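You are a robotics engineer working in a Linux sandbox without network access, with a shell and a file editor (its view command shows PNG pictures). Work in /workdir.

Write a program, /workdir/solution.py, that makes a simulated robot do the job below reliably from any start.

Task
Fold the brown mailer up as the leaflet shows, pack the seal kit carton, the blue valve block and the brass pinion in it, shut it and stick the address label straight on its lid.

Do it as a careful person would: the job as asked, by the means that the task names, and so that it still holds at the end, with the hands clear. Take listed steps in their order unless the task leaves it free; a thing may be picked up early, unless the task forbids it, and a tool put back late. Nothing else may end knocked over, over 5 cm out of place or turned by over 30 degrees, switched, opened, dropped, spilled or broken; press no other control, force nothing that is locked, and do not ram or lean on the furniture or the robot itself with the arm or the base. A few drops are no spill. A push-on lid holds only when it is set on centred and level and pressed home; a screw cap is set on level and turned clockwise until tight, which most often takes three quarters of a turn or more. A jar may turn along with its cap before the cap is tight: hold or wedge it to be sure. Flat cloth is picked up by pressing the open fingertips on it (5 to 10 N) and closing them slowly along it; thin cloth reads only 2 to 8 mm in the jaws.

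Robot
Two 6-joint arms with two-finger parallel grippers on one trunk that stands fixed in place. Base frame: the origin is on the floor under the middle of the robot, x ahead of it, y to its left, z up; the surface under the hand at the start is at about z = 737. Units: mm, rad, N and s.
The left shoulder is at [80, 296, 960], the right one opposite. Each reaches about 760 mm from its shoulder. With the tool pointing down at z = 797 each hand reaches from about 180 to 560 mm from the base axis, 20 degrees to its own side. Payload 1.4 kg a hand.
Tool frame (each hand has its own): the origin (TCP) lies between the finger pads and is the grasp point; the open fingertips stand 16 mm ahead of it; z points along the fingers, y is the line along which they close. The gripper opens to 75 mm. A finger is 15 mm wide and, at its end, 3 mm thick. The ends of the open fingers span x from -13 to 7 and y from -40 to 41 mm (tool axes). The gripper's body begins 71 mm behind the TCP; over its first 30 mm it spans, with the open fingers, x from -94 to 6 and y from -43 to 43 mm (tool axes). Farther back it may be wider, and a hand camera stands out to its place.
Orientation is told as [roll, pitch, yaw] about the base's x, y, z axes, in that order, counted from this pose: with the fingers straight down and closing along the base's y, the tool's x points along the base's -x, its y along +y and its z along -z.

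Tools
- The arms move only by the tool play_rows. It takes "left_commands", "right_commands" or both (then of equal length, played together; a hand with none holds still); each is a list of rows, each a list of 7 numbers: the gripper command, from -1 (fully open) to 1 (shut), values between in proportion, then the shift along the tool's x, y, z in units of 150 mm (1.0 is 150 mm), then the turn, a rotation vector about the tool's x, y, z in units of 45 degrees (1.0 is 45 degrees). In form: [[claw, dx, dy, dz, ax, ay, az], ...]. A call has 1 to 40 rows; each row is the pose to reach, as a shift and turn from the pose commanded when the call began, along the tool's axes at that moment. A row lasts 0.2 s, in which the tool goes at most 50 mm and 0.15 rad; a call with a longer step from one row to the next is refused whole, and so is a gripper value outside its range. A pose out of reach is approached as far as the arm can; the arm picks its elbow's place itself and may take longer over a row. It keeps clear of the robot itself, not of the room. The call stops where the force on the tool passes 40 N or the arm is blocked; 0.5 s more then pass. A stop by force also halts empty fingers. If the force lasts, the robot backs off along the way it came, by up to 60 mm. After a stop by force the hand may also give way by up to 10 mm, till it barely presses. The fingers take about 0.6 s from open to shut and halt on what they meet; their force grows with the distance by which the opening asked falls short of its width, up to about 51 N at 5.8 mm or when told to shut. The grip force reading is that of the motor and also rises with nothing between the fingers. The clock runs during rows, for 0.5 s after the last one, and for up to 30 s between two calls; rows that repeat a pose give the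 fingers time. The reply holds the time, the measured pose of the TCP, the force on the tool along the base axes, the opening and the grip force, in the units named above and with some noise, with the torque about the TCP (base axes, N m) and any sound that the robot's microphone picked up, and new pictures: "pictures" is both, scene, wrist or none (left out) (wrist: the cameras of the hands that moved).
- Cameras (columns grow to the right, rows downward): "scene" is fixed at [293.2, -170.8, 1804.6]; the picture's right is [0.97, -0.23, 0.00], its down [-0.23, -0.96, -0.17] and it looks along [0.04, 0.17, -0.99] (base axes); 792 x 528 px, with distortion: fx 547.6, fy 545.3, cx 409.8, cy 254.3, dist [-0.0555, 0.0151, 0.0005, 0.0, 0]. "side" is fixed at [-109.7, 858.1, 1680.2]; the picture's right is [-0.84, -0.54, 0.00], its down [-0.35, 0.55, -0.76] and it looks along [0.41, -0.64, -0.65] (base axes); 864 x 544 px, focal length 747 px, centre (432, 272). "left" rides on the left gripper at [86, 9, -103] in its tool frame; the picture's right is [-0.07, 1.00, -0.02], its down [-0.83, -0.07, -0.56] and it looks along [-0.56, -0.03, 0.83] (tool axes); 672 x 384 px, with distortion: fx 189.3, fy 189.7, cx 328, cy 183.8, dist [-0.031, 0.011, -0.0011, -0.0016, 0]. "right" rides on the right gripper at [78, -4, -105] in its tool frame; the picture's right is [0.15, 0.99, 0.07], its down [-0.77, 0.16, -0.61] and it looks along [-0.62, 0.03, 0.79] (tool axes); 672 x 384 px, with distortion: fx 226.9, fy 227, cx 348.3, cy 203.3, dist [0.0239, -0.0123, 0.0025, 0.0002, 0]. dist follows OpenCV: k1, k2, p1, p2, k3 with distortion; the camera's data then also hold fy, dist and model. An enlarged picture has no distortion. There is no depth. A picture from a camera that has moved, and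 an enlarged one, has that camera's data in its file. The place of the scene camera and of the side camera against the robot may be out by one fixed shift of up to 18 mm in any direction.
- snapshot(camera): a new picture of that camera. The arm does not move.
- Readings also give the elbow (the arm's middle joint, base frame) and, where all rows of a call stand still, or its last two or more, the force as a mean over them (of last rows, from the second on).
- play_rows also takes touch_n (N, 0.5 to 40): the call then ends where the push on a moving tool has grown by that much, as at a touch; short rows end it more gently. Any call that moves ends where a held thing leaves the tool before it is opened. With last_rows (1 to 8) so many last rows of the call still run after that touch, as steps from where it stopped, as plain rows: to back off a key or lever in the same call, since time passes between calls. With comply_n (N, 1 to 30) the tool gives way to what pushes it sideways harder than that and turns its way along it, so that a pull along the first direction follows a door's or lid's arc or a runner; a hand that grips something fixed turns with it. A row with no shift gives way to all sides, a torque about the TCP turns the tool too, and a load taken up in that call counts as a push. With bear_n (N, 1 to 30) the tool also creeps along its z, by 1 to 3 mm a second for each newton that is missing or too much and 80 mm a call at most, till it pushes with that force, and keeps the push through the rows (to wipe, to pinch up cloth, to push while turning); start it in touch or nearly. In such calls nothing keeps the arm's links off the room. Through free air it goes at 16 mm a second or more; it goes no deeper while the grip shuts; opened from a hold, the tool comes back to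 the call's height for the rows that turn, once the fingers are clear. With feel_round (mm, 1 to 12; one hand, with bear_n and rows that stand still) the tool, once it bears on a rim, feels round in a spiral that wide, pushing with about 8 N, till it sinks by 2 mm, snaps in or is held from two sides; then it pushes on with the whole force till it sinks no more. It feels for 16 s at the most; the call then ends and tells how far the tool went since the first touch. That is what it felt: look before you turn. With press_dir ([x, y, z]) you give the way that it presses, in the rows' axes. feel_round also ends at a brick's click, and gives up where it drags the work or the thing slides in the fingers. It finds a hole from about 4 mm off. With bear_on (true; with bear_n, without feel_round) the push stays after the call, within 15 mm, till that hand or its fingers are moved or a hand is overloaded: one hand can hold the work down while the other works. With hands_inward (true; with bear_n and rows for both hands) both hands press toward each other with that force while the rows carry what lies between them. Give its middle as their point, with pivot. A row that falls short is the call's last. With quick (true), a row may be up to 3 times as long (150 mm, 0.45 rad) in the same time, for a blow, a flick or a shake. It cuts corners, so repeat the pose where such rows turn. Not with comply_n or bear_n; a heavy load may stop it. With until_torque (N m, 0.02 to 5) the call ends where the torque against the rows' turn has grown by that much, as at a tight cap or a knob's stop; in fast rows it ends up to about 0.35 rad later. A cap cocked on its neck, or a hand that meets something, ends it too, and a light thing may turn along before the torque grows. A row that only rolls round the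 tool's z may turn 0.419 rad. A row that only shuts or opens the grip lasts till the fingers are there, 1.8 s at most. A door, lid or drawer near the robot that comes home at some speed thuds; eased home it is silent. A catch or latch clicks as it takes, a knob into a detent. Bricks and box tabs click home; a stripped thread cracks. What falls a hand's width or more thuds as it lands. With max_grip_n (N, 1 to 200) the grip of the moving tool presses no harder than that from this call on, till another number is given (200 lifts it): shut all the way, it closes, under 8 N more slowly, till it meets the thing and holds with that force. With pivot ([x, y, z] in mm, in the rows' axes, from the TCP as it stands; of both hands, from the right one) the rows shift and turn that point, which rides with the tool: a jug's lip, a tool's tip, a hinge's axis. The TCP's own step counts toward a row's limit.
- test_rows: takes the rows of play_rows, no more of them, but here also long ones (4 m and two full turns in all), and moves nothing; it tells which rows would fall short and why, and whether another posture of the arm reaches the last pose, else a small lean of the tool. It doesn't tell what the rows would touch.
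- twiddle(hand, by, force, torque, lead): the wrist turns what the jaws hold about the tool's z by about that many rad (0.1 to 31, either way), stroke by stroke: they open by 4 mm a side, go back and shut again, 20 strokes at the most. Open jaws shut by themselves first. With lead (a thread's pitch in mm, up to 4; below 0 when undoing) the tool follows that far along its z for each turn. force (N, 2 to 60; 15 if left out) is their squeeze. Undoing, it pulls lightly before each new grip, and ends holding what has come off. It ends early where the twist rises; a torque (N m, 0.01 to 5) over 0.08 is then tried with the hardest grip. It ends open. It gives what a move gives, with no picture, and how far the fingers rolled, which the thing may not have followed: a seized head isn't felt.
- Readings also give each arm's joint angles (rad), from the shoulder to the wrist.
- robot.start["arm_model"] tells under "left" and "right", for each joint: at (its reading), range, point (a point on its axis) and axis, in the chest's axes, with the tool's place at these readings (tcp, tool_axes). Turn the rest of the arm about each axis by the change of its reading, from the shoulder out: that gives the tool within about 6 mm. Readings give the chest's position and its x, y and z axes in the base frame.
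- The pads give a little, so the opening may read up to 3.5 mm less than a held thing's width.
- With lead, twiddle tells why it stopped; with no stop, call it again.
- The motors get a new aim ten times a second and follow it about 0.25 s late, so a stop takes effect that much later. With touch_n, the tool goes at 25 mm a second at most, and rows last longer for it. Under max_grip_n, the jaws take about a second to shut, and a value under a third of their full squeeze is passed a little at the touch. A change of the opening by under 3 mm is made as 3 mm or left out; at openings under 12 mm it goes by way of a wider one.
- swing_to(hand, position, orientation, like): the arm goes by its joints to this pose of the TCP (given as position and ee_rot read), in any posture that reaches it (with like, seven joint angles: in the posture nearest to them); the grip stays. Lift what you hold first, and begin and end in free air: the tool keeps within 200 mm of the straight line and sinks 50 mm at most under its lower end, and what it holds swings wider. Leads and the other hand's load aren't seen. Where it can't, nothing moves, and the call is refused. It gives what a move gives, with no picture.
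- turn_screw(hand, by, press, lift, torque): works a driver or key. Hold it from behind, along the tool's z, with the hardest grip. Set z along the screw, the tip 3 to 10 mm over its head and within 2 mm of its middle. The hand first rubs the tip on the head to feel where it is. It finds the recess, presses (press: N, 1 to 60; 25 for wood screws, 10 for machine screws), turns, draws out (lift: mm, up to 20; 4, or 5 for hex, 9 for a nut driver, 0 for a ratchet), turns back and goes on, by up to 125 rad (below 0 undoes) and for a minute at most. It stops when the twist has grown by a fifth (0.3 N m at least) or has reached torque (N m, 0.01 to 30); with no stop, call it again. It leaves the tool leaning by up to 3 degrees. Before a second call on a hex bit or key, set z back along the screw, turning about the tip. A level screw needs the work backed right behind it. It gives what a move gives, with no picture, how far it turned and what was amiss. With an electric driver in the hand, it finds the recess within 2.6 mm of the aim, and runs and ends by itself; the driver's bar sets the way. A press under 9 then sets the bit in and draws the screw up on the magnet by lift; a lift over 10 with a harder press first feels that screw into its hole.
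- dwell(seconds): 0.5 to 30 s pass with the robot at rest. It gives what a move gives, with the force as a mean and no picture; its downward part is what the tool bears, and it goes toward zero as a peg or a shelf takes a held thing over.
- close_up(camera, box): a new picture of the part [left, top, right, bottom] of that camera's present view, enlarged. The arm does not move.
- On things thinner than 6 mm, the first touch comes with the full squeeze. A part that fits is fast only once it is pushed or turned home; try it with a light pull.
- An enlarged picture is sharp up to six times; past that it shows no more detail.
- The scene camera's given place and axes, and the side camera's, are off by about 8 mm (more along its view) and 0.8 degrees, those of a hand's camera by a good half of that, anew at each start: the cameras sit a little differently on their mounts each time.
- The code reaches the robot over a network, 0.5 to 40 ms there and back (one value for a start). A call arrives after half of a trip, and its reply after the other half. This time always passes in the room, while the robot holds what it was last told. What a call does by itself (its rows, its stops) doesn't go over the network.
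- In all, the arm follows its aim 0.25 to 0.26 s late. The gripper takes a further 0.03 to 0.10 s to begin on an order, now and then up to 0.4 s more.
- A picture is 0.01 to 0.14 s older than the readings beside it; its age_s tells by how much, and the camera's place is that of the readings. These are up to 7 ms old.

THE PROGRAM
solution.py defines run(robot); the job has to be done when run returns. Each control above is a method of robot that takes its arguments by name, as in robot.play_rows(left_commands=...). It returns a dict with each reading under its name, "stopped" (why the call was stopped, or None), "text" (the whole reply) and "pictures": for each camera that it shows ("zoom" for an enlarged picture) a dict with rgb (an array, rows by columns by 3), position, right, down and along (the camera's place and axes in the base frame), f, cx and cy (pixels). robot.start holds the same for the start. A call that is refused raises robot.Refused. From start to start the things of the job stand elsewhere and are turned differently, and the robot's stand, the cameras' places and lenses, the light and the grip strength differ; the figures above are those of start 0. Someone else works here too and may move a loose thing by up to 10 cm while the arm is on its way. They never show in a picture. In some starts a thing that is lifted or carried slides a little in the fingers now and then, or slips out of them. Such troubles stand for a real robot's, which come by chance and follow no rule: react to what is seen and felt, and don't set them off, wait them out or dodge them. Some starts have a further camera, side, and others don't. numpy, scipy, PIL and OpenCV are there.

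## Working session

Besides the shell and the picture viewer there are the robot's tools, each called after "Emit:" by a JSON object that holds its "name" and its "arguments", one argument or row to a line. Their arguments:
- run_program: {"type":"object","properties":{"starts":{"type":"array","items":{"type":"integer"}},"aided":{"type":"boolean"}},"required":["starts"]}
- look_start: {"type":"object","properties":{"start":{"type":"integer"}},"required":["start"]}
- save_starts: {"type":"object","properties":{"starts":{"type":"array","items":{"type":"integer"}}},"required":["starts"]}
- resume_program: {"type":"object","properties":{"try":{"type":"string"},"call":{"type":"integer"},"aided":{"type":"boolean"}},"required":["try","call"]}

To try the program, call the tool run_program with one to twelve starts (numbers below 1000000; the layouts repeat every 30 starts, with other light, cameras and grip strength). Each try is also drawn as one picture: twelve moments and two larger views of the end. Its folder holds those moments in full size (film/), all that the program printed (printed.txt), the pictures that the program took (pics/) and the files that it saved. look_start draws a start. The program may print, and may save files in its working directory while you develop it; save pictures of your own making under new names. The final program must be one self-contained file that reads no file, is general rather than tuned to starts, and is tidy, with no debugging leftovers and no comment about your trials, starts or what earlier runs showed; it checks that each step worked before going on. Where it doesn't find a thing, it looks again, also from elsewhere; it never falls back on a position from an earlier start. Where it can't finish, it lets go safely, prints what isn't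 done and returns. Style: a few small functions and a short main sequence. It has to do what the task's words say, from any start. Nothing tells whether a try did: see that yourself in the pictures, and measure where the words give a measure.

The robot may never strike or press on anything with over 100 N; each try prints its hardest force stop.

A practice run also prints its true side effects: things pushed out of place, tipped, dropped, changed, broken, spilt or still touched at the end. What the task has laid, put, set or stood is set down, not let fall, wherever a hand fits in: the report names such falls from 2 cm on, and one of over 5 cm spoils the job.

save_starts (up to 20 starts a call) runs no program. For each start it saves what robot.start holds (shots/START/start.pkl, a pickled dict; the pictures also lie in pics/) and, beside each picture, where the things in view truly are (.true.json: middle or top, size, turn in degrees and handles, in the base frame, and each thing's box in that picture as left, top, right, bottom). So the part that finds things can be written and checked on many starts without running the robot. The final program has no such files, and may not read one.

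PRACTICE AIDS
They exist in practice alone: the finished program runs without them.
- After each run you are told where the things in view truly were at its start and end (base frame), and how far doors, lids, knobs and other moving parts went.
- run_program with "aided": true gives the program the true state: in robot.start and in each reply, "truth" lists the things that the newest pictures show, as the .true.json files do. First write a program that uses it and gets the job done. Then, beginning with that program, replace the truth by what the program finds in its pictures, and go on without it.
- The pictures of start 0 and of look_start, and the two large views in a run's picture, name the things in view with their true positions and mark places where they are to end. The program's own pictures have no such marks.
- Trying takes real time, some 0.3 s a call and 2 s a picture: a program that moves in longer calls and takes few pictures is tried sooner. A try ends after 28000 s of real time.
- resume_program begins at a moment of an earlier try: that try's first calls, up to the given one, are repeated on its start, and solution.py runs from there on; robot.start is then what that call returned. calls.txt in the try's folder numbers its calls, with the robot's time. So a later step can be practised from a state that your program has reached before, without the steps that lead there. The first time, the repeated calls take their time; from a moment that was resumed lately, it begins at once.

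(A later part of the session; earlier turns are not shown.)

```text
truly, at the start (base frame, mm): brown mailer middle [429.0, -20.0, 751.0], turned -115.0 degrees; seal kit carton middle [594.0, 392.0, 758.0], turned 84.0 degrees; brown mailer inside top [432.0, -22.0, 752.0], turned -115.0 degrees; blue valve block middle [403.0, 329.0, 757.0], turned -179.0 degrees; brass pinion middle [459.0, 436.0, 758.0], turned 16.0 degrees; address label middle [471.0, -389.0, 824.0], turned -78.0 degrees; brown mailer left front ear middle [392.0, 145.0, 751.0], turned to -0.0 degrees (shut 90.0, open 0.0); label feeder middle [505.0, -381.0, 787.0], turned -78.0 degrees; brown mailer right inner wall middle [335.0, -224.0, 751.0], turned to 0.0 degrees (shut 90.0, open 0.0); brown mailer left wall top middle [506.0, 148.0, 751.0], turned to 0.0 degrees (shut 90.0, open 0.0); brown mailer left inner wall middle [522.0, 183.0, 751.0], turned to 0.0 degrees (shut 90.0, open 0.0); brown mailer front wall middle [335.0, 22.0, 751.0], turned to 0.0 degrees (shut 90.0, open 0.0); brown mailer right wall top middle [351.0, -188.0, 751.0], turned to 0.0 degrees (shut 90.0, open 0.0); brown mailer left outer wall middle [489.0, 111.0, 751.0], turned to 0.0 degrees (shut 90.0, open 0.0); brown mailer right outer wall middle [368.0, -152.0, 751.0], turned to 0.0 degrees (shut 90.0, open 0.0); brown mailer right back ear middle [465.0, -186.0, 751.0], turned to 0.0 degrees (shut 90.0, open 0.0)
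truly, at the end (base frame, mm): brown mailer middle [425.0, 23.0, 751.0], turned -73.0 degrees; seal kit carton middle [436.0, -19.0, 761.0], turned 16.0 degrees; brown mailer inside top [429.0, 24.0, 752.0], turned -73.0 degrees; blue valve block middle [412.0, 76.0, 760.0], turned -164.0 degrees; brass pinion middle [419.0, 31.0, 761.0], turned -76.0 degrees; address label middle [425.0, 21.0, 823.0], turned -74.0 degrees; brown mailer left wall top middle [394.0, 124.0, 825.0], turned to 78.5 degrees (shut 90.0, open 0.0); brown mailer left lid wing middle [399.0, 110.0, 795.0], turned to 103.0 degrees (shut 90.0, open 0.0); brown mailer left inner wall middle [395.0, 120.0, 789.0], turned to 100.8 degrees (shut 90.0, open 0.0); brown mailer left outer wall middle [393.0, 127.0, 788.0], turned to 89.7 degrees (shut 90.0, open 0.0); brown mailer left front ear middle [359.0, 113.0, 787.0], turned to 89.6 degrees (shut 90.0, open 0.0); brown mailer left back ear middle [428.0, 134.0, 786.0], turned to 89.6 degrees (shut 90.0, open 0.0); brown mailer lid middle [425.0, 23.0, 822.0], turned to 91.0 degrees (shut 90.0, open 0.0); brown mailer tuck flap middle [364.0, 5.0, 786.0], turned to 88.7 degrees (shut 90.0, open 0.0); brown mailer front wall middle [361.0, 4.0, 787.0], turned to 89.3 degrees (shut 90.0, open 0.0); brown mailer back wall middle [488.0, 42.0, 788.0], turned to 91.0 degrees (shut 90.0, open 0.0)
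truly, parts that move: brown mailer left front ear turns from 90 (shut) to 0 (open) degrees: -0 at the start, -33.8 to 156.6 on the way, 89.6 at the end; brown mailer right inner wall turns from 90 (shut) to 0 (open) degrees: 0 at the start, -1.4 to 105.3 on the way, 98.5 at the end; brown mailer left wall top turns from 90 (shut) to 0 (open) degrees: 0 at the start, -1.4 to 84.9 on the way, 78.5 at the end; brown mailer left inner wall turns from 90 (shut) to 0 (open) degrees: 0 at the start, -0.8 to 106.3 on the way, 100.8 at the end; brown mailer front wall turns from 90 (shut) to 0 (open) degrees: 0 at the start, 0 to 148.7 on the way, 89.3 at the end; brown mailer right wall top turns from 90 (shut) to 0 (open) degrees: 0 at the start, -2 to 99.4 on the way, 80.9 at the end; brown mailer left outer wall turns from 90 (shut) to 0 (open) degrees: 0 at the start, -6.7 to 90.3 on the way, 89.7 at the end; brown mailer right outer wall turns from 90 (shut) to 0 (open) degrees: 0 at the start, -8.1 to 90.3 on the way, 89.7 at the end

start 66: the program ran to its end; ended at 715 s after 433 calls; force stops 0; side effects: none; picture: runs/073_start66/film.png
truly, at the start (base frame, mm): brown mailer middle [317.0, 80.0, 739.0], turned -114.0 degrees; seal kit carton middle [450.0, 458.0, 746.0], turned 51.0 degrees; brown mailer inside top [321.0, 78.0, 741.0], turned -114.0 degrees; blue valve block middle [573.0, 240.0, 746.0], turned 172.0 degrees; brass pinion middle [368.0, 377.0, 746.0], turned -91.0 degrees; address label middle [246.0, -403.0, 813.0], turned -108.0 degrees; brown mailer right outer wall middle [258.0, -52.0, 739.0], turned to -0.0 degrees (shut 90.0, open 0.0); brown mailer right wall top middle [241.0, -89.0, 739.0], turned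 to 0.0 degrees (shut 90.0, open 0.0); brown mailer right front ear middle [169.0, -1.0, 739.0], turned to -0.0 degrees (shut 90.0, open 0.0); brown mailer right back ear middle [354.0, -85.0, 739.0], turned to 0.0 degrees (shut 90.0, open 0.0); brown mailer right inner wall middle [225.0, -124.0, 739.0], turned to 0.0 degrees (shut 90.0, open 0.0); brown mailer front wall middle [224.0, 122.0, 739.0], turned to 0.0 degrees (shut 90.0, open 0.0); brown mailer back wall middle [411.0, 37.0, 739.0], turned to -0.0 degrees (shut 90.0, open 0.0); brown mailer left front ear middle [280.0, 245.0, 739.0], turned to -0.0 degrees (shut 90.0, open 0.0); brown mailer left outer wall middle [377.0, 212.0, 739.0], turned to 0.0 degrees (shut 90.0, open 0.0); brown mailer left wall top middle [393.0, 248.0, 739.0], turned to 0.0 degrees (shut 90.0, open 0.0)
truly, at the end (base frame, mm): brown mailer middle [417.0, 12.0, 739.0], turned -79.0 degrees; seal kit carton middle [426.0, -28.0, 749.0], turned 11.0 degrees; brown mailer inside top [421.0, 13.0, 741.0], turned -79.0 degrees; blue valve block middle [409.0, 66.0, 749.0], turned -170.0 degrees; brass pinion middle [410.0, 20.0, 749.0], turned 149.0 degrees; address label middle [246.0, -403.0, 813.0], turned -108.0 degrees; label feeder middle [280.0, -414.0, 775.0], turned -108.0 degrees; brown mailer right front ear middle [401.0, -98.0, 775.0], turned to 89.6 degrees (shut 90.0, open 0.0); brown mailer right wall top middle [437.0, -91.0, 813.0], turned to 80.4 degrees (shut 90.0, open 0.0); brown mailer right outer wall middle [438.0, -94.0, 776.0], turned to 89.7 degrees (shut 90.0, open 0.0); brown mailer right inner wall middle [437.0, -88.0, 777.0], turned to 98.9 degrees (shut 90.0, open 0.0); brown mailer right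 lid wing middle [435.0, -77.0, 783.0], turned to 103.1 degrees (shut 90.0, open 0.0); brown mailer right back ear middle [472.0, -84.0, 774.0], turned to 89.6 degrees (shut 90.0, open 0.0); brown mailer front wall middle [352.0, -1.0, 776.0], turned to 89.3 degrees (shut 90.0, open 0.0); brown mailer tuck flap middle [355.0, 0.0, 775.0], turned to 88.6 degrees (shut 90.0, open 0.0)
truly, parts that move: brown mailer right outer wall turns from 90 (shut) to 0 (open) degrees: -0 at the start, -7 to 90.1 on the way, 89.7 at the end; brown mailer right wall top turns from 90 (shut) to 0 (open) degrees: 0 at the start, -1.7 to 98.3 on the way, 80.4 at the end; brown mailer right front ear turns from 90 (shut) to 0 (open) degrees: -0 at the start, -40.2 to 157.2 on the way, 89.6 at the end; brown mailer right back ear turns from 90 (shut) to 0 (open) degrees: 0 at the start, 0 to 152.4 on the way, 89.6 at the end; brown mailer right inner wall turns from 90 (shut) to 0 (open) degrees: 0 at the start, -1.2 to 108.5 on the way, 98.9 at the end; brown mailer front wall turns from 90 (shut) to 0 (open) degrees: 0 at the start, 0 to 149.8 on the way, 89.3 at the end; brown mailer back wall turns from 90 (shut) to 0 (open) degrees: -0 at the start, -0 to 91.1 on the way, 91 at the end; brown mailer left front ear turns from 90 (shut) to 0 (open) degrees: -0 at the start, -40.2 to 162.2 on the way, 89.6 at the end

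start 67: the program ran to its end; ended at 734 s after 486 calls; force stops 0; side effects: none; picture: runs/073_start67/film.png
truly, at the start (base frame, mm): brown mailer middle [370.0, -35.0, 734.0], turned -100.0 degrees; seal kit carton middle [682.0, 190.0, 741.0], turned -86.0 degrees; brown mailer inside top [374.0, -36.0, 736.0], turned -100.0 degrees; blue valve block middle [361.0, 331.0, 740.0], turned 4.0 degrees; brass pinion middle [291.0, 307.0, 741.0], turned 102.0 degrees; address label middle [365.0, -475.0, 808.0], turned -114.0 degrees; brown mailer front wall middle [269.0, -18.0, 734.0], turned to 0.0 degrees (shut 90.0, open 0.0); brown mailer right outer wall middle [345.0, -178.0, 734.0], turned to -0.0 degrees (shut 90.0, open 0.0); brown mailer right front ear middle [246.0, -151.0, 734.0], turned to -0.0 degrees (shut 90.0, open 0.0); brown mailer right wall top middle [338.0, -217.0, 734.0], turned to 0.0 degrees (shut 90.0, open 0.0); brown mailer back wall middle [471.0, -53.0, 734.0], turned to -0.0 degrees (shut 90.0, open 0.0); brown mailer right back ear middle [447.0, -186.0, 734.0], turned to 0.0 degrees (shut 90.0, open 0.0); brown mailer right inner wall middle [331.0, -256.0, 734.0], turned to 0.0 degrees (shut 90.0, open 0.0); brown mailer left front ear middle [293.0, 115.0, 734.0], turned to -0.0 degrees (shut 90.0, open 0.0); brown mailer left outer wall middle [395.0, 107.0, 734.0], turned to 0.0 degrees (shut 90.0, open 0.0); brown mailer left wall top middle [402.0, 147.0, 734.0], turned to 0.0 degrees (shut 90.0, open 0.0)
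truly, at the end (base frame, mm): brown mailer middle [431.0, 2.0, 734.0], turned -84.0 degrees; seal kit carton middle [434.0, -38.0, 744.0], turned 6.0 degrees; brown mailer inside top [435.0, 2.0, 736.0], turned -84.0 degrees; blue valve block middle [427.0, 55.0, 743.0], turned 5.0 degrees; brass pinion middle [428.0, 17.0, 744.0], turned -33.0 degrees; address label middle [371.0, 9.0, 807.0], turned 93.0 degrees; label feeder middle [397.0, -490.0, 770.0], turned -114.0 degrees
truly, parts that move: brown mailer front wall turns from 90 (shut) to 0 (open) degrees: 0 at the start, 0 to 148.1 on the way, 89.3 at the end; brown mailer right outer wall turns from 90 (shut) to 0 (open) degrees: -0 at the start, -7.2 to 89.9 on the way, 89.7 at the end; brown mailer right front ear turns from 90 (shut) to 0 (open) degrees: -0 at the start, -30 to 160.7 on the way, 89.6 at the end; brown mailer right wall top turns from 90 (shut) to 0 (open) degrees: 0 at the start, -1.7 to 98.3 on the way, 80.6 at the end; brown mailer back wall turns from 90 (shut) to 0 (open) degrees: -0 at the start, -0 to 91.1 on the way, 91 at the end; brown mailer right back ear turns from 90 (shut) to 0 (open) degrees: 0 at the start, 0 to 151.2 on the way, 89.6 at the end; brown mailer right inner wall turns from 90 (shut) to 0 (open) degrees: 0 at the start, -1.2 to 107.4 on the way, 98.8 at the end; brown mailer left front ear turns from 90 (shut) to 0 (open) degrees: -0 at the start, -30.3 to 158 on the way, 89.6 at the end

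start 68: the program ran to its end; ended at 309 s after 195 calls; force stops 3, the hardest at 40 N; side effects: sp box back is still touched; sp box right inner is still touched; picture: runs/073_start68/film.png
truly, at the start (base frame, mm): brown mailer middle [347.0, 216.0, 741.0], turned -86.0 degrees; seal kit carton middle [601.0, 447.0, 747.0], turned 86.0 degrees; brown mailer inside top [351.0, 216.0, 742.0], turned -86.0 degrees; blue valve block middle [457.0, 568.0, 747.0], turned -110.0 degrees; brass pinion middle [258.0, 573.0, 747.0], turned 55.0 degrees; address label middle [633.0, -50.0, 814.0], turned -107.0 degrees; brown mailer left wall top middle [333.0, 400.0, 741.0], turned to 0.0 degrees (shut 90.0, open 0.0); brown mailer left inner wall middle [330.0, 439.0, 741.0], turned to 0.0 degrees (shut 90.0, open 0.0); brown mailer left outer wall middle [336.0, 360.0, 741.0], turned to 0.0 degrees (shut 90.0, open 0.0); brown mailer right front ear middle [255.0, 73.0, 741.0], turned to -0.0 degrees (shut 90.0, open 0.0); brown mailer right wall top middle [360.0, 31.0, 741.0], turned to 0.0 degrees (shut 90.0, open 0.0); brown mailer right inner wall middle [363.0, -8.0, 741.0], turned to 0.0 degrees (shut 90.0, open 0.0); brown mailer right outer wall middle [357.0, 71.0, 741.0], turned to -0.0 degrees (shut 90.0, open 0.0); brown mailer left front ear middle [235.0, 343.0, 741.0], turned to -0.0 degrees (shut 90.0, open 0.0); brown mailer left back ear middle [438.0, 358.0, 741.0], turned to 0.0 degrees (shut 90.0, open 0.0); brown mailer front wall middle [244.0, 208.0, 741.0], turned to 0.0 degrees (shut 90.0, open 0.0)
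truly, at the end (base frame, mm): brown mailer middle [345.0, 41.0, 741.0], turned -77.0 degrees; seal kit carton middle [474.0, 485.0, 747.0], turned 86.0 degrees; brown mailer inside top [349.0, 41.0, 742.0], turned -77.0 degrees; blue valve block middle [457.0, 568.0, 747.0], turned -110.0 degrees; brass pinion middle [258.0, 573.0, 747.0], turned 55.0 degrees; address label middle [637.0, -54.0, 814.0], turned -106.0 degrees; brown mailer right wall top middle [387.0, -140.0, 741.0], turned to -0.1 degrees (shut 90.0, open 0.0); brown mailer right inner wall middle [396.0, -178.0, 741.0], turned to 0.1 degrees (shut 90.0, open 0.0); brown mailer right outer wall middle [378.0, -101.0, 741.0], turned to 0.0 degrees (shut 90.0, open 0.0); brown mailer left back ear middle [414.0, 195.0, 741.0], turned to 0.2 degrees (shut 90.0, open 0.0); brown mailer back wall middle [446.0, 64.0, 741.0], turned to -0.0 degrees (shut 90.0, open 0.0); brown mailer left outer wall middle [312.0, 182.0, 741.0], turned to -0.0 degrees (shut 90.0, open 0.0); brown mailer right back ear middle [475.0, -68.0, 741.0], turned to 0.1 degrees (shut 90.0, open 0.0); brown mailer left wall top middle [303.0, 221.0, 741.0], turned to 0.1 degrees (shut 90.0, open 0.0); brown mailer right front ear middle [277.0, -114.0, 741.0], turned to -0.3 degrees (shut 90.0, open 0.0); brown mailer left lid wing middle [517.0, 208.0, 741.0], turned to 0.1 degrees (shut 90.0, open 0.0)
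truly, parts that move: brown mailer left wall top turns from 90 (shut) to 0 (open) degrees: 0 at the start, 0 to 0.3 on the way, 0.1 at the end; brown mailer left inner wall turns from 90 (shut) to 0 (open) degrees: 0 at the start, -0.1 to 0 on the way, -0.1 at the end; brown mailer left outer wall turns from 90 (shut) to 0 (open) degrees: 0 at the start, 0 to 0 on the way, -0 at the end; brown mailer right front ear turns from 90 (shut) to 0 (open) degrees: -0 at the start, -0.3 to -0 on the way, -0.3 at the end; brown mailer right wall top turns from 90 (shut) to 0 (open) degrees: 0 at the start, -0.1 to 0.4 on the way, -0.1 at the end; brown mailer right inner wall turns from 90 (shut) to 0 (open) degrees: 0 at the start, 0 to 0.1 on the way, 0.1 at the end; brown mailer right outer wall turns from 90 (shut) to 0 (open) degrees: -0 at the start, -0 to 0.1 on the way, 0 at the end; brown mailer left front ear turns from 90 (shut) to 0 (open) degrees: -0 at the start, -0 to 0.1 on the way, 0 at the end

start 69: the program ran to its end; ended at 539 s after 324 calls; force stops 0; side effects: sp box right inner is still touched; sp box left side is still touched; sp box left inner is still touched; picture: runs/073_start69/film.png
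truly, at the start (base frame, mm): brown mailer middle [391.0, 168.0, 736.0], turned -84.0 degrees; seal kit carton middle [582.0, 532.0, 742.0], turned 62.0 degrees; brown mailer inside top [395.0, 168.0, 737.0], turned -84.0 degrees; blue valve block middle [465.0, 682.0, 742.0], turned -157.0 degrees; brass pinion middle [289.0, 579.0, 742.0], turned 176.0 degrees; address label middle [687.0, -192.0, 809.0], turned -45.0 degrees; brown mailer right front ear middle [304.0, 23.0, 736.0], turned to -0.0 degrees (shut 90.0, open 0.0); brown mailer right outer wall middle [406.0, 24.0, 736.0], turned to -0.0 degrees (shut 90.0, open 0.0); brown mailer right wall top middle [410.0, -16.0, 736.0], turned to 0.0 degrees (shut 90.0, open 0.0); brown mailer front wall middle [289.0, 157.0, 736.0], turned to 0.0 degrees (shut 90.0, open 0.0); brown mailer right inner wall middle [414.0, -55.0, 736.0], turned to 0.0 degrees (shut 90.0, open 0.0); brown mailer right back ear middle [506.0, 44.0, 736.0], turned to 0.0 degrees (shut 90.0, open 0.0); brown mailer back wall middle [494.0, 179.0, 736.0], turned to -0.0 degrees (shut 90.0, open 0.0); brown mailer left front ear middle [276.0, 292.0, 736.0], turned to -0.0 degrees (shut 90.0, open 0.0); brown mailer left inner wall middle [368.0, 391.0, 736.0], turned to 0.0 degrees (shut 90.0, open 0.0); brown mailer left wall top middle [372.0, 352.0, 736.0], turned to 0.0 degrees (shut 90.0, open 0.0)
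truly, at the end (base frame, mm): brown mailer middle [459.0, -5.0, 746.0], turned -94.0 degrees; seal kit carton middle [582.0, 532.0, 742.0], turned 62.0 degrees; brown mailer inside top [463.0, -5.0, 748.0], turned -94.0 degrees; blue valve block middle [465.0, 682.0, 742.0], turned -157.0 degrees; brass pinion middle [289.0, 579.0, 742.0], turned 176.0 degrees; address label middle [687.0, -192.0, 809.0], turned -45.0 degrees; brown mailer left outer wall middle [466.0, 106.0, 772.0], turned to 90.0 degrees (shut 90.0, open 0.0); brown mailer left inner wall middle [466.0, 100.0, 774.0], turned to 97.0 degrees (shut 90.0, open 0.0); brown mailer left back ear middle [502.0, 101.0, 771.0], turned to 89.6 degrees (shut 90.0, open 0.0); brown mailer right inner wall middle [447.0, -211.0, 808.0], turned to 4.6 degrees (shut 90.0, open 0.0); brown mailer left wall top middle [466.0, 106.0, 809.0], turned to 83.4 degrees (shut 90.0, open 0.0); brown mailer left front ear middle [430.0, 105.0, 771.0], turned to 89.6 degrees (shut 90.0, open 0.0); brown mailer right wall top middle [448.0, -185.0, 779.0], turned to 28.3 degrees (shut 90.0, open 0.0); brown mailer right outer wall middle [451.0, -148.0, 767.0], turned to 10.1 degrees (shut 90.0, open 0.0); brown mailer right front ear middle [417.0, -106.0, 792.0], turned to 84.0 degrees (shut 90.0, open 0.0); brown mailer right back ear middle [490.0, -114.0, 792.0], turned to 78.4 degrees (shut 90.0, open 0.0)
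truly, parts that move: brown mailer right front ear turns from 90 (shut) to 0 (open) degrees: -0 at the start, -25.9 to 151.6 on the way, 84 at the end; brown mailer right outer wall turns from 90 (shut) to 0 (open) degrees: -0 at the start, -11.3 to 17.4 on the way, 10.1 at the end; brown mailer right wall top turns from 90 (shut) to 0 (open) degrees: 0 at the start, -1.6 to 29.1 on the way, 28.3 at the end; brown mailer front wall turns from 90 (shut) to 0 (open) degrees: 0 at the start, 0 to 146.5 on the way, 90.1 at the end; brown mailer right inner wall turns from 90 (shut) to 0 (open) degrees: 0 at the start, -2.6 to 13.7 on the way, 4.6 at the end; brown mailer right back ear turns from 90 (shut) to 0 (open) degrees: 0 at the start, 0 to 141.7 on the way, 78.4 at the end; brown mailer back wall turns from 90 (shut) to 0 (open) degrees: -0 at the start, -0 to 90.8 on the way, 89.9 at the end; brown mailer left front ear turns from 90 (shut) to 0 (open) degrees: -0 at the start, -25.1 to 156.7 on the way, 89.6 at the end

start 70: the program ran to its end; ended at 455 s after 301 calls; force stops 0; side effects: none; picture: runs/073_start70/film.png
truly, at the start (base frame, mm): brown mailer middle [453.0, -72.0, 740.0], turned -48.0 degrees; seal kit carton middle [427.0, 340.0, 747.0], turned -157.0 degrees; brown mailer inside top [456.0, -69.0, 742.0], turned -48.0 degrees; blue valve block middle [569.0, 304.0, 747.0], turned 10.0 degrees; brass pinion middle [317.0, 202.0, 747.0], turned 152.0 degrees; address label middle [619.0, -384.0, 814.0], turned -73.0 degrees; brown mailer left front ear middle [288.0, -38.0, 740.0], turned to -0.0 degrees (shut 90.0, open 0.0); brown mailer front wall middle [377.0, -140.0, 740.0], turned to 0.0 degrees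 (shut 90.0, open 0.0); brown mailer left inner wall middle [304.0, 96.0, 740.0], turned to 0.0 degrees (shut 90.0, open 0.0); brown mailer left wall top middle [330.0, 66.0, 740.0], turned to 0.0 degrees (shut 90.0, open 0.0); brown mailer left back ear middle [439.0, 97.0, 740.0], turned to 0.0 degrees (shut 90.0, open 0.0); brown mailer left outer wall middle [357.0, 37.0, 740.0], turned to 0.0 degrees (shut 90.0, open 0.0); brown mailer left lid wing middle [524.0, 158.0, 740.0], turned to 0.0 degrees (shut 90.0, open 0.0); brown mailer right front ear middle [467.0, -240.0, 740.0], turned to -0.0 degrees (shut 90.0, open 0.0); brown mailer back wall middle [530.0, -3.0, 740.0], turned to -0.0 degrees (shut 90.0, open 0.0); brown mailer right outer wall middle [550.0, -180.0, 740.0], turned to -0.0 degrees (shut 90.0, open 0.0)
truly, at the end (base frame, mm): brown mailer middle [389.0, -13.0, 780.0], turned -89.0 degrees; seal kit carton middle [427.0, 340.0, 747.0], turned -157.0 degrees; brown mailer inside top [393.0, -13.0, 778.0], turned -89.0 degrees; blue valve block middle [569.0, 304.0, 747.0], turned 10.0 degrees; brass pinion middle [405.0, 379.0, 747.0], turned 151.0 degrees; address label middle [619.0, -384.0, 814.0], turned -73.0 degrees
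truly, parts that move: brown mailer left front ear turns from 90 (shut) to 0 (open) degrees: -0 at the start, -29.2 to 153.3 on the way, 85.5 at the end; brown mailer front wall turns from 90 (shut) to 0 (open) degrees: 0 at the start, 0 to 148.1 on the way, 78.2 at the end; brown mailer left inner wall turns from 90 (shut) to 0 (open) degrees: 0 at the start, -1.1 to 14.1 on the way, -1.1 at the end; brown mailer left wall top turns from 90 (shut) to 0 (open) degrees: 0 at the start, -1.1 to 28.9 on the way, 28.8 at the end; brown mailer left back ear turns from 90 (shut) to 0 (open) degrees: 0 at the start, 0 to 143.3 on the way, 78.8 at the end; brown mailer left outer wall turns from 90 (shut) to 0 (open) degrees: 0 at the start, -5.6 to 22.7 on the way, 5.8 at the end; brown mailer left lid wing turns from 90 (shut) to 0 (open) degrees: 0 at the start, 0 to 0.5 on the way, 0.5 at the end; brown mailer right front ear turns from 90 (shut) to 0 (open) degrees: -0 at the start, -29.5 to 153.8 on the way, 82.8 at the end

start 76: the program did not end by itself; ended at 32 s after 38 calls; force stops 0; side effects: none; picture: runs/073_start76/film.png
truly, at the start (base frame, mm): brown mailer middle [252.0, 132.0, 749.0], turned -73.0 degrees; seal kit carton middle [213.0, 532.0, 755.0], turned -9.0 degrees; brown mailer inside top [256.0, 133.0, 750.0], turned -73.0 degrees; blue valve block middle [458.0, 412.0, 756.0], turned 28.0 degrees; brass pinion middle [454.0, 484.0, 756.0], turned 26.0 degrees; address label middle [348.0, -360.0, 822.0], turned -63.0 degrees; brown mailer right outer wall middle [294.0, -7.0, 749.0], turned to -0.0 degrees (shut 90.0, open 0.0); brown mailer right wall top middle [305.0, -45.0, 749.0], turned to 0.0 degrees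 (shut 90.0, open 0.0); brown mailer right front ear middle [193.0, -27.0, 749.0], turned to -0.0 degrees (shut 90.0, open 0.0); brown mailer right back ear middle [388.0, 32.0, 749.0], turned to 0.0 degrees (shut 90.0, open 0.0); brown mailer right inner wall middle [316.0, -83.0, 749.0], turned to 0.0 degrees (shut 90.0, open 0.0); brown mailer front wall middle [153.0, 102.0, 749.0], turned to 0.0 degrees (shut 90.0, open 0.0); brown mailer back wall middle [351.0, 162.0, 749.0], turned to -0.0 degrees (shut 90.0, open 0.0); brown mailer right lid wing middle [484.0, 72.0, 749.0], turned to 0.0 degrees (shut 90.0, open 0.0); brown mailer left inner wall middle [187.0, 347.0, 749.0], turned to 0.0 degrees (shut 90.0, open 0.0); brown mailer lid middle [448.0, 191.0, 749.0], turned to -0.0 degrees (shut 90.0, open 0.0)
truly, at the end (base frame, mm): brown mailer middle [252.0, 132.0, 749.0], turned -73.0 degrees; seal kit carton middle [213.0, 532.0, 755.0], turned -9.0 degrees; brown mailer inside top [256.0, 133.0, 750.0], turned -73.0 degrees; blue valve block middle [458.0, 412.0, 756.0], turned 28.0 degrees; brass pinion middle [454.0, 484.0, 756.0], turned 26.0 degrees; address label middle [348.0, -360.0, 822.0], turned -63.0 degrees; brown mailer left inner wall middle [187.0, 347.0, 749.0], turned to 0.0 degrees (shut 90.0, open 0.0); brown mailer left wall top middle [198.0, 309.0, 749.0], turned to 0.0 degrees (shut 90.0, open 0.0); brown mailer left front ear middle [115.0, 232.0, 749.0], turned to -0.0 degrees (shut 90.0, open 0.0); brown mailer left outer wall middle [210.0, 271.0, 749.0], turned to 0.0 degrees (shut 90.0, open 0.0)
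truly, parts that move: brown mailer right outer wall turns from 90 (shut) to 0 (open) degrees: -0 at the start, -0 to -0 on the way, -0 at the end; brown mailer right wall top turns from 90 (shut) to 0 (open) degrees: 0 at the start, 0 to 0 on the way, 0 at the end; brown mailer right front ear turns from 90 (shut) to 0 (open) degrees: -0 at the start, -0 to -0 on the way, -0 at the end; brown mailer right back ear turns from 90 (shut) to 0 (open) degrees: 0 at the start, 0 to 0 on the way, 0 at the end; brown mailer right inner wall turns from 90 (shut) to 0 (open) degrees: 0 at the start, 0 to 0 on the way, 0 at the end; brown mailer front wall turns from 90 (shut) to 0 (open) degrees: 0 at the start, 0 to 0 on the way, 0 at the end; brown mailer back wall turns from 90 (shut) to 0 (open) degrees: -0 at the start, -0 to -0 on the way, -0 at the end; brown mailer right lid wing turns from 90 (shut) to 0 (open) degrees: 0 at the start, 0 to 0 on the way, 0 at the end

start 81: the program ran to its end; ended at 105 s after 65 calls; force stops 0; side effects: sp box left side is still touched; picture: runs/073_start81/film.png
truly, at the start (base frame, mm): brown mailer middle [265.0, 191.0, 736.0], turned -111.0 degrees; seal kit carton middle [384.0, 546.0, 742.0], turned -26.0 degrees; brown mailer inside top [269.0, 190.0, 738.0], turned -111.0 degrees; blue valve block middle [125.0, 603.0, 743.0], turned 21.0 degrees; brass pinion middle [259.0, 638.0, 743.0], turned -5.0 degrees; address label middle [359.0, -210.0, 810.0], turned -84.0 degrees; brown mailer right back ear middle [311.0, 29.0, 736.0], turned to 0.0 degrees (shut 90.0, open 0.0); brown mailer right outer wall middle [213.0, 56.0, 736.0], turned to -0.0 degrees (shut 90.0, open 0.0); brown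 mailer right wall top middle [199.0, 19.0, 736.0], turned to 0.0 degrees (shut 90.0, open 0.0); brown mailer right inner wall middle [185.0, -18.0, 736.0], turned to 0.0 degrees (shut 90.0, open 0.0); brown mailer right lid wing middle [412.0, 2.0, 736.0], turned to 0.0 degrees (shut 90.0, open 0.0); brown mailer back wall middle [361.0, 155.0, 736.0], turned to -0.0 degrees (shut 90.0, open 0.0); brown mailer right front ear middle [122.0, 102.0, 736.0], turned to -0.0 degrees (shut 90.0, open 0.0); brown mailer lid middle [456.0, 118.0, 736.0], turned to -0.0 degrees (shut 90.0, open 0.0); label feeder middle [394.0, -206.0, 772.0], turned -84.0 degrees; brown mailer front wall middle [169.0, 228.0, 736.0], turned to 0.0 degrees (shut 90.0, open 0.0)
truly, at the end (base frame, mm): brown mailer middle [265.0, 190.0, 736.0], turned -111.0 degrees; seal kit carton middle [384.0, 546.0, 742.0], turned -26.0 degrees; brown mailer inside top [269.0, 188.0, 738.0], turned -111.0 degrees; blue valve block middle [125.0, 603.0, 743.0], turned 21.0 degrees; brass pinion middle [259.0, 638.0, 743.0], turned -5.0 degrees; address label middle [359.0, -210.0, 810.0], turned -84.0 degrees; brown mailer left outer wall middle [316.0, 325.0, 736.0], turned to -0.0 degrees (shut 90.0, open 0.0); brown mailer right outer wall middle [214.0, 54.0, 736.0], turned to -0.0 degrees (shut 90.0, open 0.0); brown mailer left wall top middle [330.0, 363.0, 736.0], turned to 0.2 degrees (shut 90.0, open 0.0); brown mailer right wall top middle [199.0, 17.0, 736.0], turned to 0.0 degrees (shut 90.0, open 0.0); brown mailer left inner wall middle [344.0, 399.0, 737.0], turned to -0.0 degrees (shut 90.0, open 0.0); brown mailer right back ear middle [312.0, 28.0, 736.0], turned to 0.0 degrees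 (shut 90.0, open 0.0); brown mailer right inner wall middle [186.0, -20.0, 736.0], turned to 0.0 degrees (shut 90.0, open 0.0); brown mailer left back ear middle [408.0, 280.0, 736.0], turned to 0.0 degrees (shut 90.0, open 0.0); brown mailer left front ear middle [218.0, 352.0, 736.0], turned to 0.0 degrees (shut 90.0, open 0.0); brown mailer right front ear middle [122.0, 100.0, 736.0], turned to 0.0 degrees (shut 90.0, open 0.0)
truly, parts that move: brown mailer right back ear turns from 90 (shut) to 0 (open) degrees: 0 at the start, 0 to 0 on the way, 0 at the end; brown mailer right outer wall turns from 90 (shut) to 0 (open) degrees: -0 at the start, -0 to -0 on the way, -0 at the end; brown mailer right wall top turns from 90 (shut) to 0 (open) degrees: 0 at the start, 0 to 0 on the way, 0 at the end; brown mailer right inner wall turns from 90 (shut) to 0 (open) degrees: 0 at the start, 0 to 0 on the way, 0 at the end; brown mailer right lid wing turns from 90 (shut) to 0 (open) degrees: 0 at the start, 0 to 0 on the way, 0 at the end; brown mailer back wall turns from 90 (shut) to 0 (open) degrees: -0 at the start, -0 to -0 on the way, -0 at the end; brown mailer right front ear turns from 90 (shut) to 0 (open) degrees: -0 at the start, -0 to -0 on the way, 0 at the end; brown mailer lid turns from 90 (shut) to 0 (open) degrees: -0 at the start, -0 to -0 on the way, 0 at the end

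start 84: the program ran to its end; ended at 968 s after 625 calls; force stops 0; side effects: none; picture: runs/073_start84/film.png
truly, at the start (base frame, mm): brown mailer middle [428.0, 63.0, 742.0], turned -15.0 degrees; seal kit carton middle [248.0, 508.0, 749.0], turned 9.0 degrees; brown mailer inside top [429.0, 66.0, 743.0], turned -15.0 degrees; blue valve block middle [430.0, 522.0, 748.0], turned 170.0 degrees; brass pinion middle [283.0, 397.0, 748.0], turned 88.0 degrees; address label middle [339.0, -269.0, 815.0], turned -96.0 degrees; label feeder middle [374.0, -272.0, 778.0], turned -96.0 degrees; brown mailer left lid wing middle [362.0, 293.0, 742.0], turned to 0.0 degrees (shut 90.0, open 0.0); brown mailer left back ear middle [325.0, 196.0, 742.0], turned to 0.0 degrees (shut 90.0, open 0.0); brown mailer tuck flap middle [508.0, 354.0, 742.0], turned to -0.0 degrees (shut 90.0, open 0.0); brown mailer lid middle [482.0, 260.0, 742.0], turned to 0.0 degrees (shut 90.0, open 0.0); brown mailer back wall middle [455.0, 162.0, 742.0], turned to -0.0 degrees (shut 90.0, open 0.0); brown mailer left wall top middle [250.0, 111.0, 742.0], turned to 0.0 degrees (shut 90.0, open 0.0); brown mailer left inner wall middle [212.0, 122.0, 742.0], turned to 0.0 degrees (shut 90.0, open 0.0); brown mailer left outer wall middle [288.0, 101.0, 742.0], turned to 0.0 degrees (shut 90.0, open 0.0); brown mailer front wall middle [401.0, -37.0, 742.0], turned to 0.0 degrees (shut 90.0, open 0.0)
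truly, at the end (base frame, mm): brown mailer middle [464.0, 21.0, 742.0], turned -86.0 degrees; seal kit carton middle [467.0, -20.0, 752.0], turned 4.0 degrees; brown mailer inside top [468.0, 22.0, 743.0], turned -86.0 degrees; blue valve block middle [460.0, 72.0, 751.0], turned -177.0 degrees; brass pinion middle [467.0, 29.0, 751.0], turned 62.0 degrees; address label middle [463.0, 15.0, 814.0], turned -86.0 degrees
truly, parts that move: brown mailer left lid wing turns from 90 (shut) to 0 (open) degrees: 0 at the start, -1.4 to 172 on the way, 103.1 at the end; brown mailer left back ear turns from 90 (shut) to 0 (open) degrees: 0 at the start, 0 to 156.5 on the way, 89.6 at the end; brown mailer tuck flap turns from 90 (shut) to 0 (open) degrees: -0 at the start, -0.3 to 114.2 on the way, 88.7 at the end; brown mailer lid turns from 90 (shut) to 0 (open) degrees: 0 at the start, -2.2 to 91.1 on the way, 91 at the end; brown mailer back wall turns from 90 (shut) to 0 (open) degrees: -0 at the start, -0.1 to 91.1 on the way, 91 at the end; brown mailer left wall top turns from 90 (shut) to 0 (open) degrees: 0 at the start, -1.1 to 92.3 on the way, 81.7 at the end; brown mailer left inner wall turns from 90 (shut) to 0 (open) degrees: 0 at the start, -0.7 to 106.2 on the way, 97.6 at the end; brown mailer left outer wall turns from 90 (shut) to 0 (open) degrees: 0 at the start, -5.3 to 90.1 on the way, 89.7 at the end
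```

```bash
cd /workdir && ./sm 073 230; grep -H '^plan' runs/073*/log.txt | cut -c15-200; cat runs/073_start62/printed.txt | tail -n 5; ls runs/073_start62 | tr '\n' ' '
```

```text
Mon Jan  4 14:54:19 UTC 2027
# runs/073_start62: == setup call 38, drags 0, lifts 0, presses 0
# runs/073_start63: == label call 382, drags 7, lifts 6, presses 2
RETRY Failed('a flap has not stayed folded') carry_out:1486 check_folds:616
RETRY Failed('a flap has not stayed folded') carry_out:1486 check_folds:616
EXC Failed('a flap has not stayed folded') carry_out:1486 check_folds:616
# runs/073_start64: == label call 402, drags 3, lifts 6, presses 2
RETRY Failed('a flap has not stayed folded') carry_out:1486 check_folds:616
RETRY Failed(Refused('it found no way there; nothing moved')) carry_out:1484 peel_label:1406 swing:225 swing:223
EXC Failed(Refused('it found no way there; nothing moved')) carry_out:1484 peel_label:1406 swing:225 swing:223
# runs/073_start65: == label call 420, drags 4, lifts 6, presses 3
RETRY Failed('a flap has not stayed folded') carry_out:1486 check_folds:616
RETRY Failed('a flap has not stayed folded') carry_out:1486 check_folds:616
EXC Failed('a flap has not stayed folded') carry_out:1486 check_folds:616
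# runs/073_start66: == label call 401, drags 4, lifts 6, presses 2
RETRY Failed("stopped in row 7 (right hand): the arm was blocked (arm near the robot's body); the commanded pose is now the measured one carry_out:1484 peel_label:1407
RETRY Failed('a pose was out of reach') carry_out:1484 peel_label:1407
EXC Failed('a pose was out of reach') carry_out:1484 peel_label:1407
# runs/073_start67: == end call 482, drags 3, lifts 6, presses 2
RETRY Failed('a pose was out of reach') carry_out:1485 stick_label:1429
VERDICT label [-58.9 13.2 74.5] -3.0 179 lid [ 0. 0. 72.5] LIW=97 LLW=103 LWT=82 RIW=99 RLW=103 RWT=81
# runs/073_start68: == layout call 38, drags 7, lifts 0, presses 0
RETRY Failed('stopped in row 11 (left hand): the force on the tool passed its limit at 40 N (the readings are from after the stop); the lay_out:1475 make_room:855 drag:871
RETRY Failed('stopped in row 11 (left hand): the force on the tool passed its limit at 40 N (the readings are from after the stop); the lay_out:1475 make_room:855 drag:871
EXC Failed('stopped in row 11 (left hand): the force on the tool passed its limit at 40 N (the readings are from after the stop); the lay_out:1475 make_room:855 drag:871
# runs/073_start69: == rollR call 251, drags 4, lifts 12, presses 6
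RETRY Failed('the tabs have not clicked home') carry_out:1485 second_side:1105 finish_side:1089 press_tabs:1076
RETRY Failed('the edge of a flap slips off the finger') carry_out:1485 second_side:1105 finish_side:1088 roll_side:1051 lift_edge:931
EXC Failed('the edge of a flap slips off the finger') carry_out:1485 second_side:1105 finish_side:1088 roll_side:1051 lift_edge:931
# runs/073_start70: == rollL call 250, drags 3, lifts 5, presses 4
RETRY Failed('a pose was out of reach') lay_out:1472 clear_parts:1239 set_aside:1226
RETRY Failed('the tabs have not clicked home') carry_out:1485 first_side:1099 finish_side:1089 press_tabs:1076
RETRY Failed('the mailer is not to be seen as it should be') carry_out:1481 locate:606
EXC Failed('the mailer is not to be seen as it should be') carry_out:1481 locate:606
# runs/073_start76: == setup call 38, drags 0, lifts 0, presses 0
# runs/073_start81: == layout call 38, drags 0, lifts 0, presses 0
RETRY Failed('a pose was out of reach') lay_out:1475 make_room:855 drag:869
RETRY Failed('a pose was out of reach') lay_out:1475 make_room:855 drag:869
EXC Failed('a pose was out of reach') lay_out:1475 make_room:855 drag:869
# runs/073_start84: == end call 621, drags 13, lifts 6, presses 2
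RETRY Failed('a pose was out of reach') carry_out:1484 fetch:1249
VERDICT label [-1.4 -5.9 73.5] 0.0 2 lid [ 1. -0.1 72.5] LIW=98 LLW=103 LWT=82 RIW=99 RLW=103 RWT=80
63/log.txt:plan (390,0,-5) 10b 19a 19 19 19 10 10a 11 13 13 12 (440,-20,-5) 10 (450,-20,10) 6
64/log.txt:plan (400,0,-5) 16b 19a 26 26 18 (390,0,0) 14 11a 17 13 13 11 7 13
65/log.txt:plan (410,0,-5) 17b 17a 24 22 12 (390,20,0) 17 13a 8 23 23 18 7 (430,20,15) 6
66/log.txt:plan (360,40,15) 12a 8c (340,40,0) 10 11 15 15 15c (410,0,0) 25 12 12 8 7 13
67/log.txt:plan (350,-20,-15) 9b 7d (340,0,0) 10 10 10 10 10c (410,0,-5) 22 11 11 6 5 12
68/log.txt:plan (450,-20,-10) 7b 4b 7 7 (450,-40,-10) -1 (360,140,15) 9 (360,140,-5) -6a (430,0,0) 21 21 21 18 9 8
69/log.txt:plan (400,80,10) 14a 14a 21 24 (380,60,0) 7 8 8a (450,-20,0) 24 6 6 5 7 (440,-40,10) 6
70/log.txt:plan (420,0,0) 15a 15a 24 24 (400,0,0) 11 12 9a 13 25 25 18 6 (420,0,15) 6
81/log.txt:plan (320,80,-20) -1b (320,60,-20) -7d (430,-100,-25) -7 (310,100,-5) -6 (300,100,-5) -4 (290,120,-10) 6 (290,120,-5) 2c (410,140,15) 8 (450,40,5) 15 15 14 8 13
84/log.txt:plan (330,80,-20) 9b (340,80,15) 1c (330,80,0) 6 6 7 6 6c (440,40,15) 7 10 10 10 (450,20,0) 10 13
calls.txt ck_setup.pkl ck_survey.pkl film film.png k01.pkl log.txt pics printed.txt s01.jpg solution.py 
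```

```bash
cd /workdir && ./lg 073_start69 rollR carton 200 | head -n 24; ./lg 073_start70 rollL rollR 200 | head -n 22; ls runs/073_start69/s*.jpg runs/073_start70/s*.jpg | tr '\n' ' '
```

```text
#### 073_start69
== rollR call 251
 loc k22 0.83 [384. 61. 0.] err [-1.1 0.2 0.8] F=87 B=88 L=1 RFE=85 RBE=80
[wall] 412 l=(28,105,22 e -0,-0,-0 w9 F0.3,0.0,-0.3 N3) box=401,62,736,0,0
 loc k23 0.97 [453. -14. -0.] err [0.6 1.2 0.2] F=87 B=89 L=-0 RFE=85 RBE=80
[wall] 424 l=(28,105,24 e 0,0,-2 w9 F0.8,0.0,-1.4 N2) box=468,-12,736,0,0
[tip] 426 l=(25,106,21 e 3,1,1 w9 F1.3,-0.8,-10.1 N11) box=468,-11,744,0,5
[edge] 431 l=(26,104,22 e 2,4,1 w9 F1.3,-4.8,-10.0 N10) r=(-1,-216,8 e 1,-19,-5 w50 F0.0,3.7,-3.1 N5) box=468,-9,745,-1,5 ROW=-4
[lift] 432 r=(-2,-195,78 e 2,-7,3 w50 F0,3.0,0.6 N4) RIW=11 ROW=12 RWT=12
[tip] 433 l=(25,104,20 e 3,1,2 w9 F1.4,0.4,-9.7 N12) r=(-2,-190,79 e 2,-11,2 w50 F-0.1,2.2,0.7 N3) box=468,-10,739,-1,2 RIW=14 ROW=17 RWT=15
[level] 438 r=(-1,-63,64 e 11,5,14 w0 F0.3,0.2,0.5 N3) box=469,-10,736,0,0 RBE=79 ROW=4
[in] 443 r=(14,-99,14 e 11,2,8 w28 F1.1,0.0,-1.6 N2) RFE=76 RIW=-1
[sq] 445 r=(14,-101,16 e 14,-4,16 w2 F0.1,-1.0,4.1 N5) box=467,-12,737,-1,1 RBE=87 RFE=87
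[22] 448 l=(25,102,20 e 3,3,2 w9 F0.8,0.4,-9.2 N8) r=(20,-101,7 e 8,-4,13 w3 F1.2,-1.9,-14.8 N13)
[sq] 450 r=(22,-103,17 e 6,-2,15 w2 F-3.7,-0.5,6.7 N6) box=465,-15,738,-2,1 RFE=85
[28] 453 l=(25,100,19 e 3,5,3 w9 F0.9,0.6,-9.0 N9) r=(15,-105,0 e 13,-0,20 w3 F2.1,-2.4,-18.6 N19) box=464,-15,736,-2,0
[sq] 456 l=(25,98,20 e 3,7,2 w9 F1.0,0.9,-9.1 N9) r=(20,-107,15 e 8,2,17 w2 F-3.5,-0.3,7.3 N7) box=462,-18,739,-3,2 LIW=98 LWT=82
[33] 459 r=(15,-107,-3 e 13,2,23 w3 F1.9,-2.7,-21.4 N23) box=462,-17,736,-3,0
[sq] 461 l=(23,95,19 e 5,10,3 w9 F0.8,1.5,-8.6 N8) r=(18,-109,14 e 10,4,18 w2 F-4.0,0.0,7.4 N8) box=458,-20,740,-4,2 LIW=96 LWT=84 RBE=85
[33] 464 r=(15,-110,5 e 13,5,15 w2 F5.5,-2.0,-27.7 N27) box=458,-19,736,-4,0 RBE=87
RETRY Failed('the tabs have not clicked home') carry_out:1485 second_side:1105 finish_side:1089 press_tabs:1076
[exc] 466 l=(22,96,18 e 6,9,4 w9 F1.1,1.0,-8.8 N8) r=(26,-107,19 e 2,2,1 w2 F0.3,0.4,-0.3 N5)

 loc k24 0.89 [444. -16. -3.] err [1.4 0.7 0.3] F=88 B=91 L=-1 RFE=85 RBE=79
#### 073_start70
== rollL call 250
 loc k21 0.96 [403. -1. 2.] err [0.8 -0.3 -0. ] F=85 LFE=86 LBE=79 RFE=86 RBE=82
[pinch] 378 l=(105,105,42 e -0,2,-3 w2 F0.2,0.3,-6.7 N13) LBE=87
[46] 381 l=(60,103,54 e 5,3,1 w2 F4.6,-0.1,-8.4 N13) BW=44
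[pinch] 386 r=(65,-104,57 e 1,-3,-2 w2 F0.1,-0.2,-6.5 N8) RBE=87
[ahead] 387 
[91] 393 l=(-38,229,172 e -2,1,-2 w30 F-0.2,0.2,0.0 N3) r=(23,-103,38 e 5,-4,1 w2 F3.3,-0.4,-8.4 N8) BW=88
[tip] 394 r=(23,-108,37 e 5,-2,2 w2 F3.0,0.5,-8.3 N10) box=410,-1,749,1,5 RFE=80 ROW=5
[edge] 398 l=(1,224,8 e -1,11,-4 w51 F0.0,-4.4,-3.4 N7) r=(21,-103,38 e 6,-7,1 w2 F3.7,4.5,-9.1 N8) box=408,-1,749,2,5 LOW=-5
[lift] 400 l=(1,200,81 e -1,2,1 w50 F0.2,-4.1,-0.5 N6) LBE=79 LIW=14 LOW=10 LWT=15
[tip] 401 l=(1,194,82 e -1,9,-0 w50 F0.1,-2.8,-0.1 N3) r=(23,-104,38 e 5,-3,1 w2 F2.7,-1.2,-7.8 N9) box=409,0,743,2,1 LIW=12 LOW=23 LWT=13 RFE=82 ROW=1
[level] 406 l=(-1,64,66 e 11,-6,12 w0 F0.2,-0.1,0.4 N3) r=(23,-101,38 e 5,-5,1 w2 F2.8,-0.7,-7.8 N9) box=406,1,741,3,0 LOW=5
[in] 411 l=(15,99,16 e 10,-2,6 w28 F1.6,-0.3,-2.6 N2) LIW=-1 LWT=29
[sq] 412 l=(14,106,20 e 14,-1,12 w2 F1.1,0.5,3.0 N6) box=404,2,742,4,1 LBE=86 LFE=86
[22] 415 l=(23,105,16 e 5,0,4 w3 F6.0,0.9,-20.2 N19) box=404,2,740,3,0 LBE=88
[sq] 417 l=(26,104,24 e 2,1,8 w3 F-3.7,0.7,5.5 N5) box=404,2,742,4,1
[28] 420 l=(20,106,13 e 8,-1,7 w2 F6.1,1.4,-24.2 N25) box=404,2,740,4,0
[sq] 422 l=(25,105,27 e 3,-0,5 w3 F-2.2,0.4,2.9 N4) r=(23,-99,38 e 5,-7,1 w2 F2.4,-1.1,-7.5 N8) box=402,2,743,5,1 RBE=89
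[33] 426 l=(17,108,8 e 11,-3,12 w3 F5.4,1.8,-26.3 N27) box=403,2,740,4,0 RBE=87
[sq] 428 l=(24,106,25 e 4,-1,7 w3 F-2.4,0.2,3.8 N4) box=401,3,743,5,1 LBE=86 RBE=89 RFE=85
[33] 431 l=(18,108,10 e 10,-3,10 w2 F6.1,1.8,-27.3 N25) box=403,2,740,4,0 RFE=83
runs/073_start69/s01.jpg runs/073_start69/s02.jpg runs/073_start69/s03.jpg runs/073_start69/s04.jpg runs/073_start69/s05.jpg runs/073_start70/s01.jpg runs/073_start70/s02.jpg runs/073_start70/s03.jpg runs/073_start70/s04.jpg runs/073_start70/s05.jpg runs/073_start70/s06.jpg runs/073_start70/s07.jpg runs/073_start70/s08.jpg runs/073_start70/s09.jpg runs/073_start70/s10.jpg runs/073_start70/s11.jpg runs/073_start70/s12.jpg 
```

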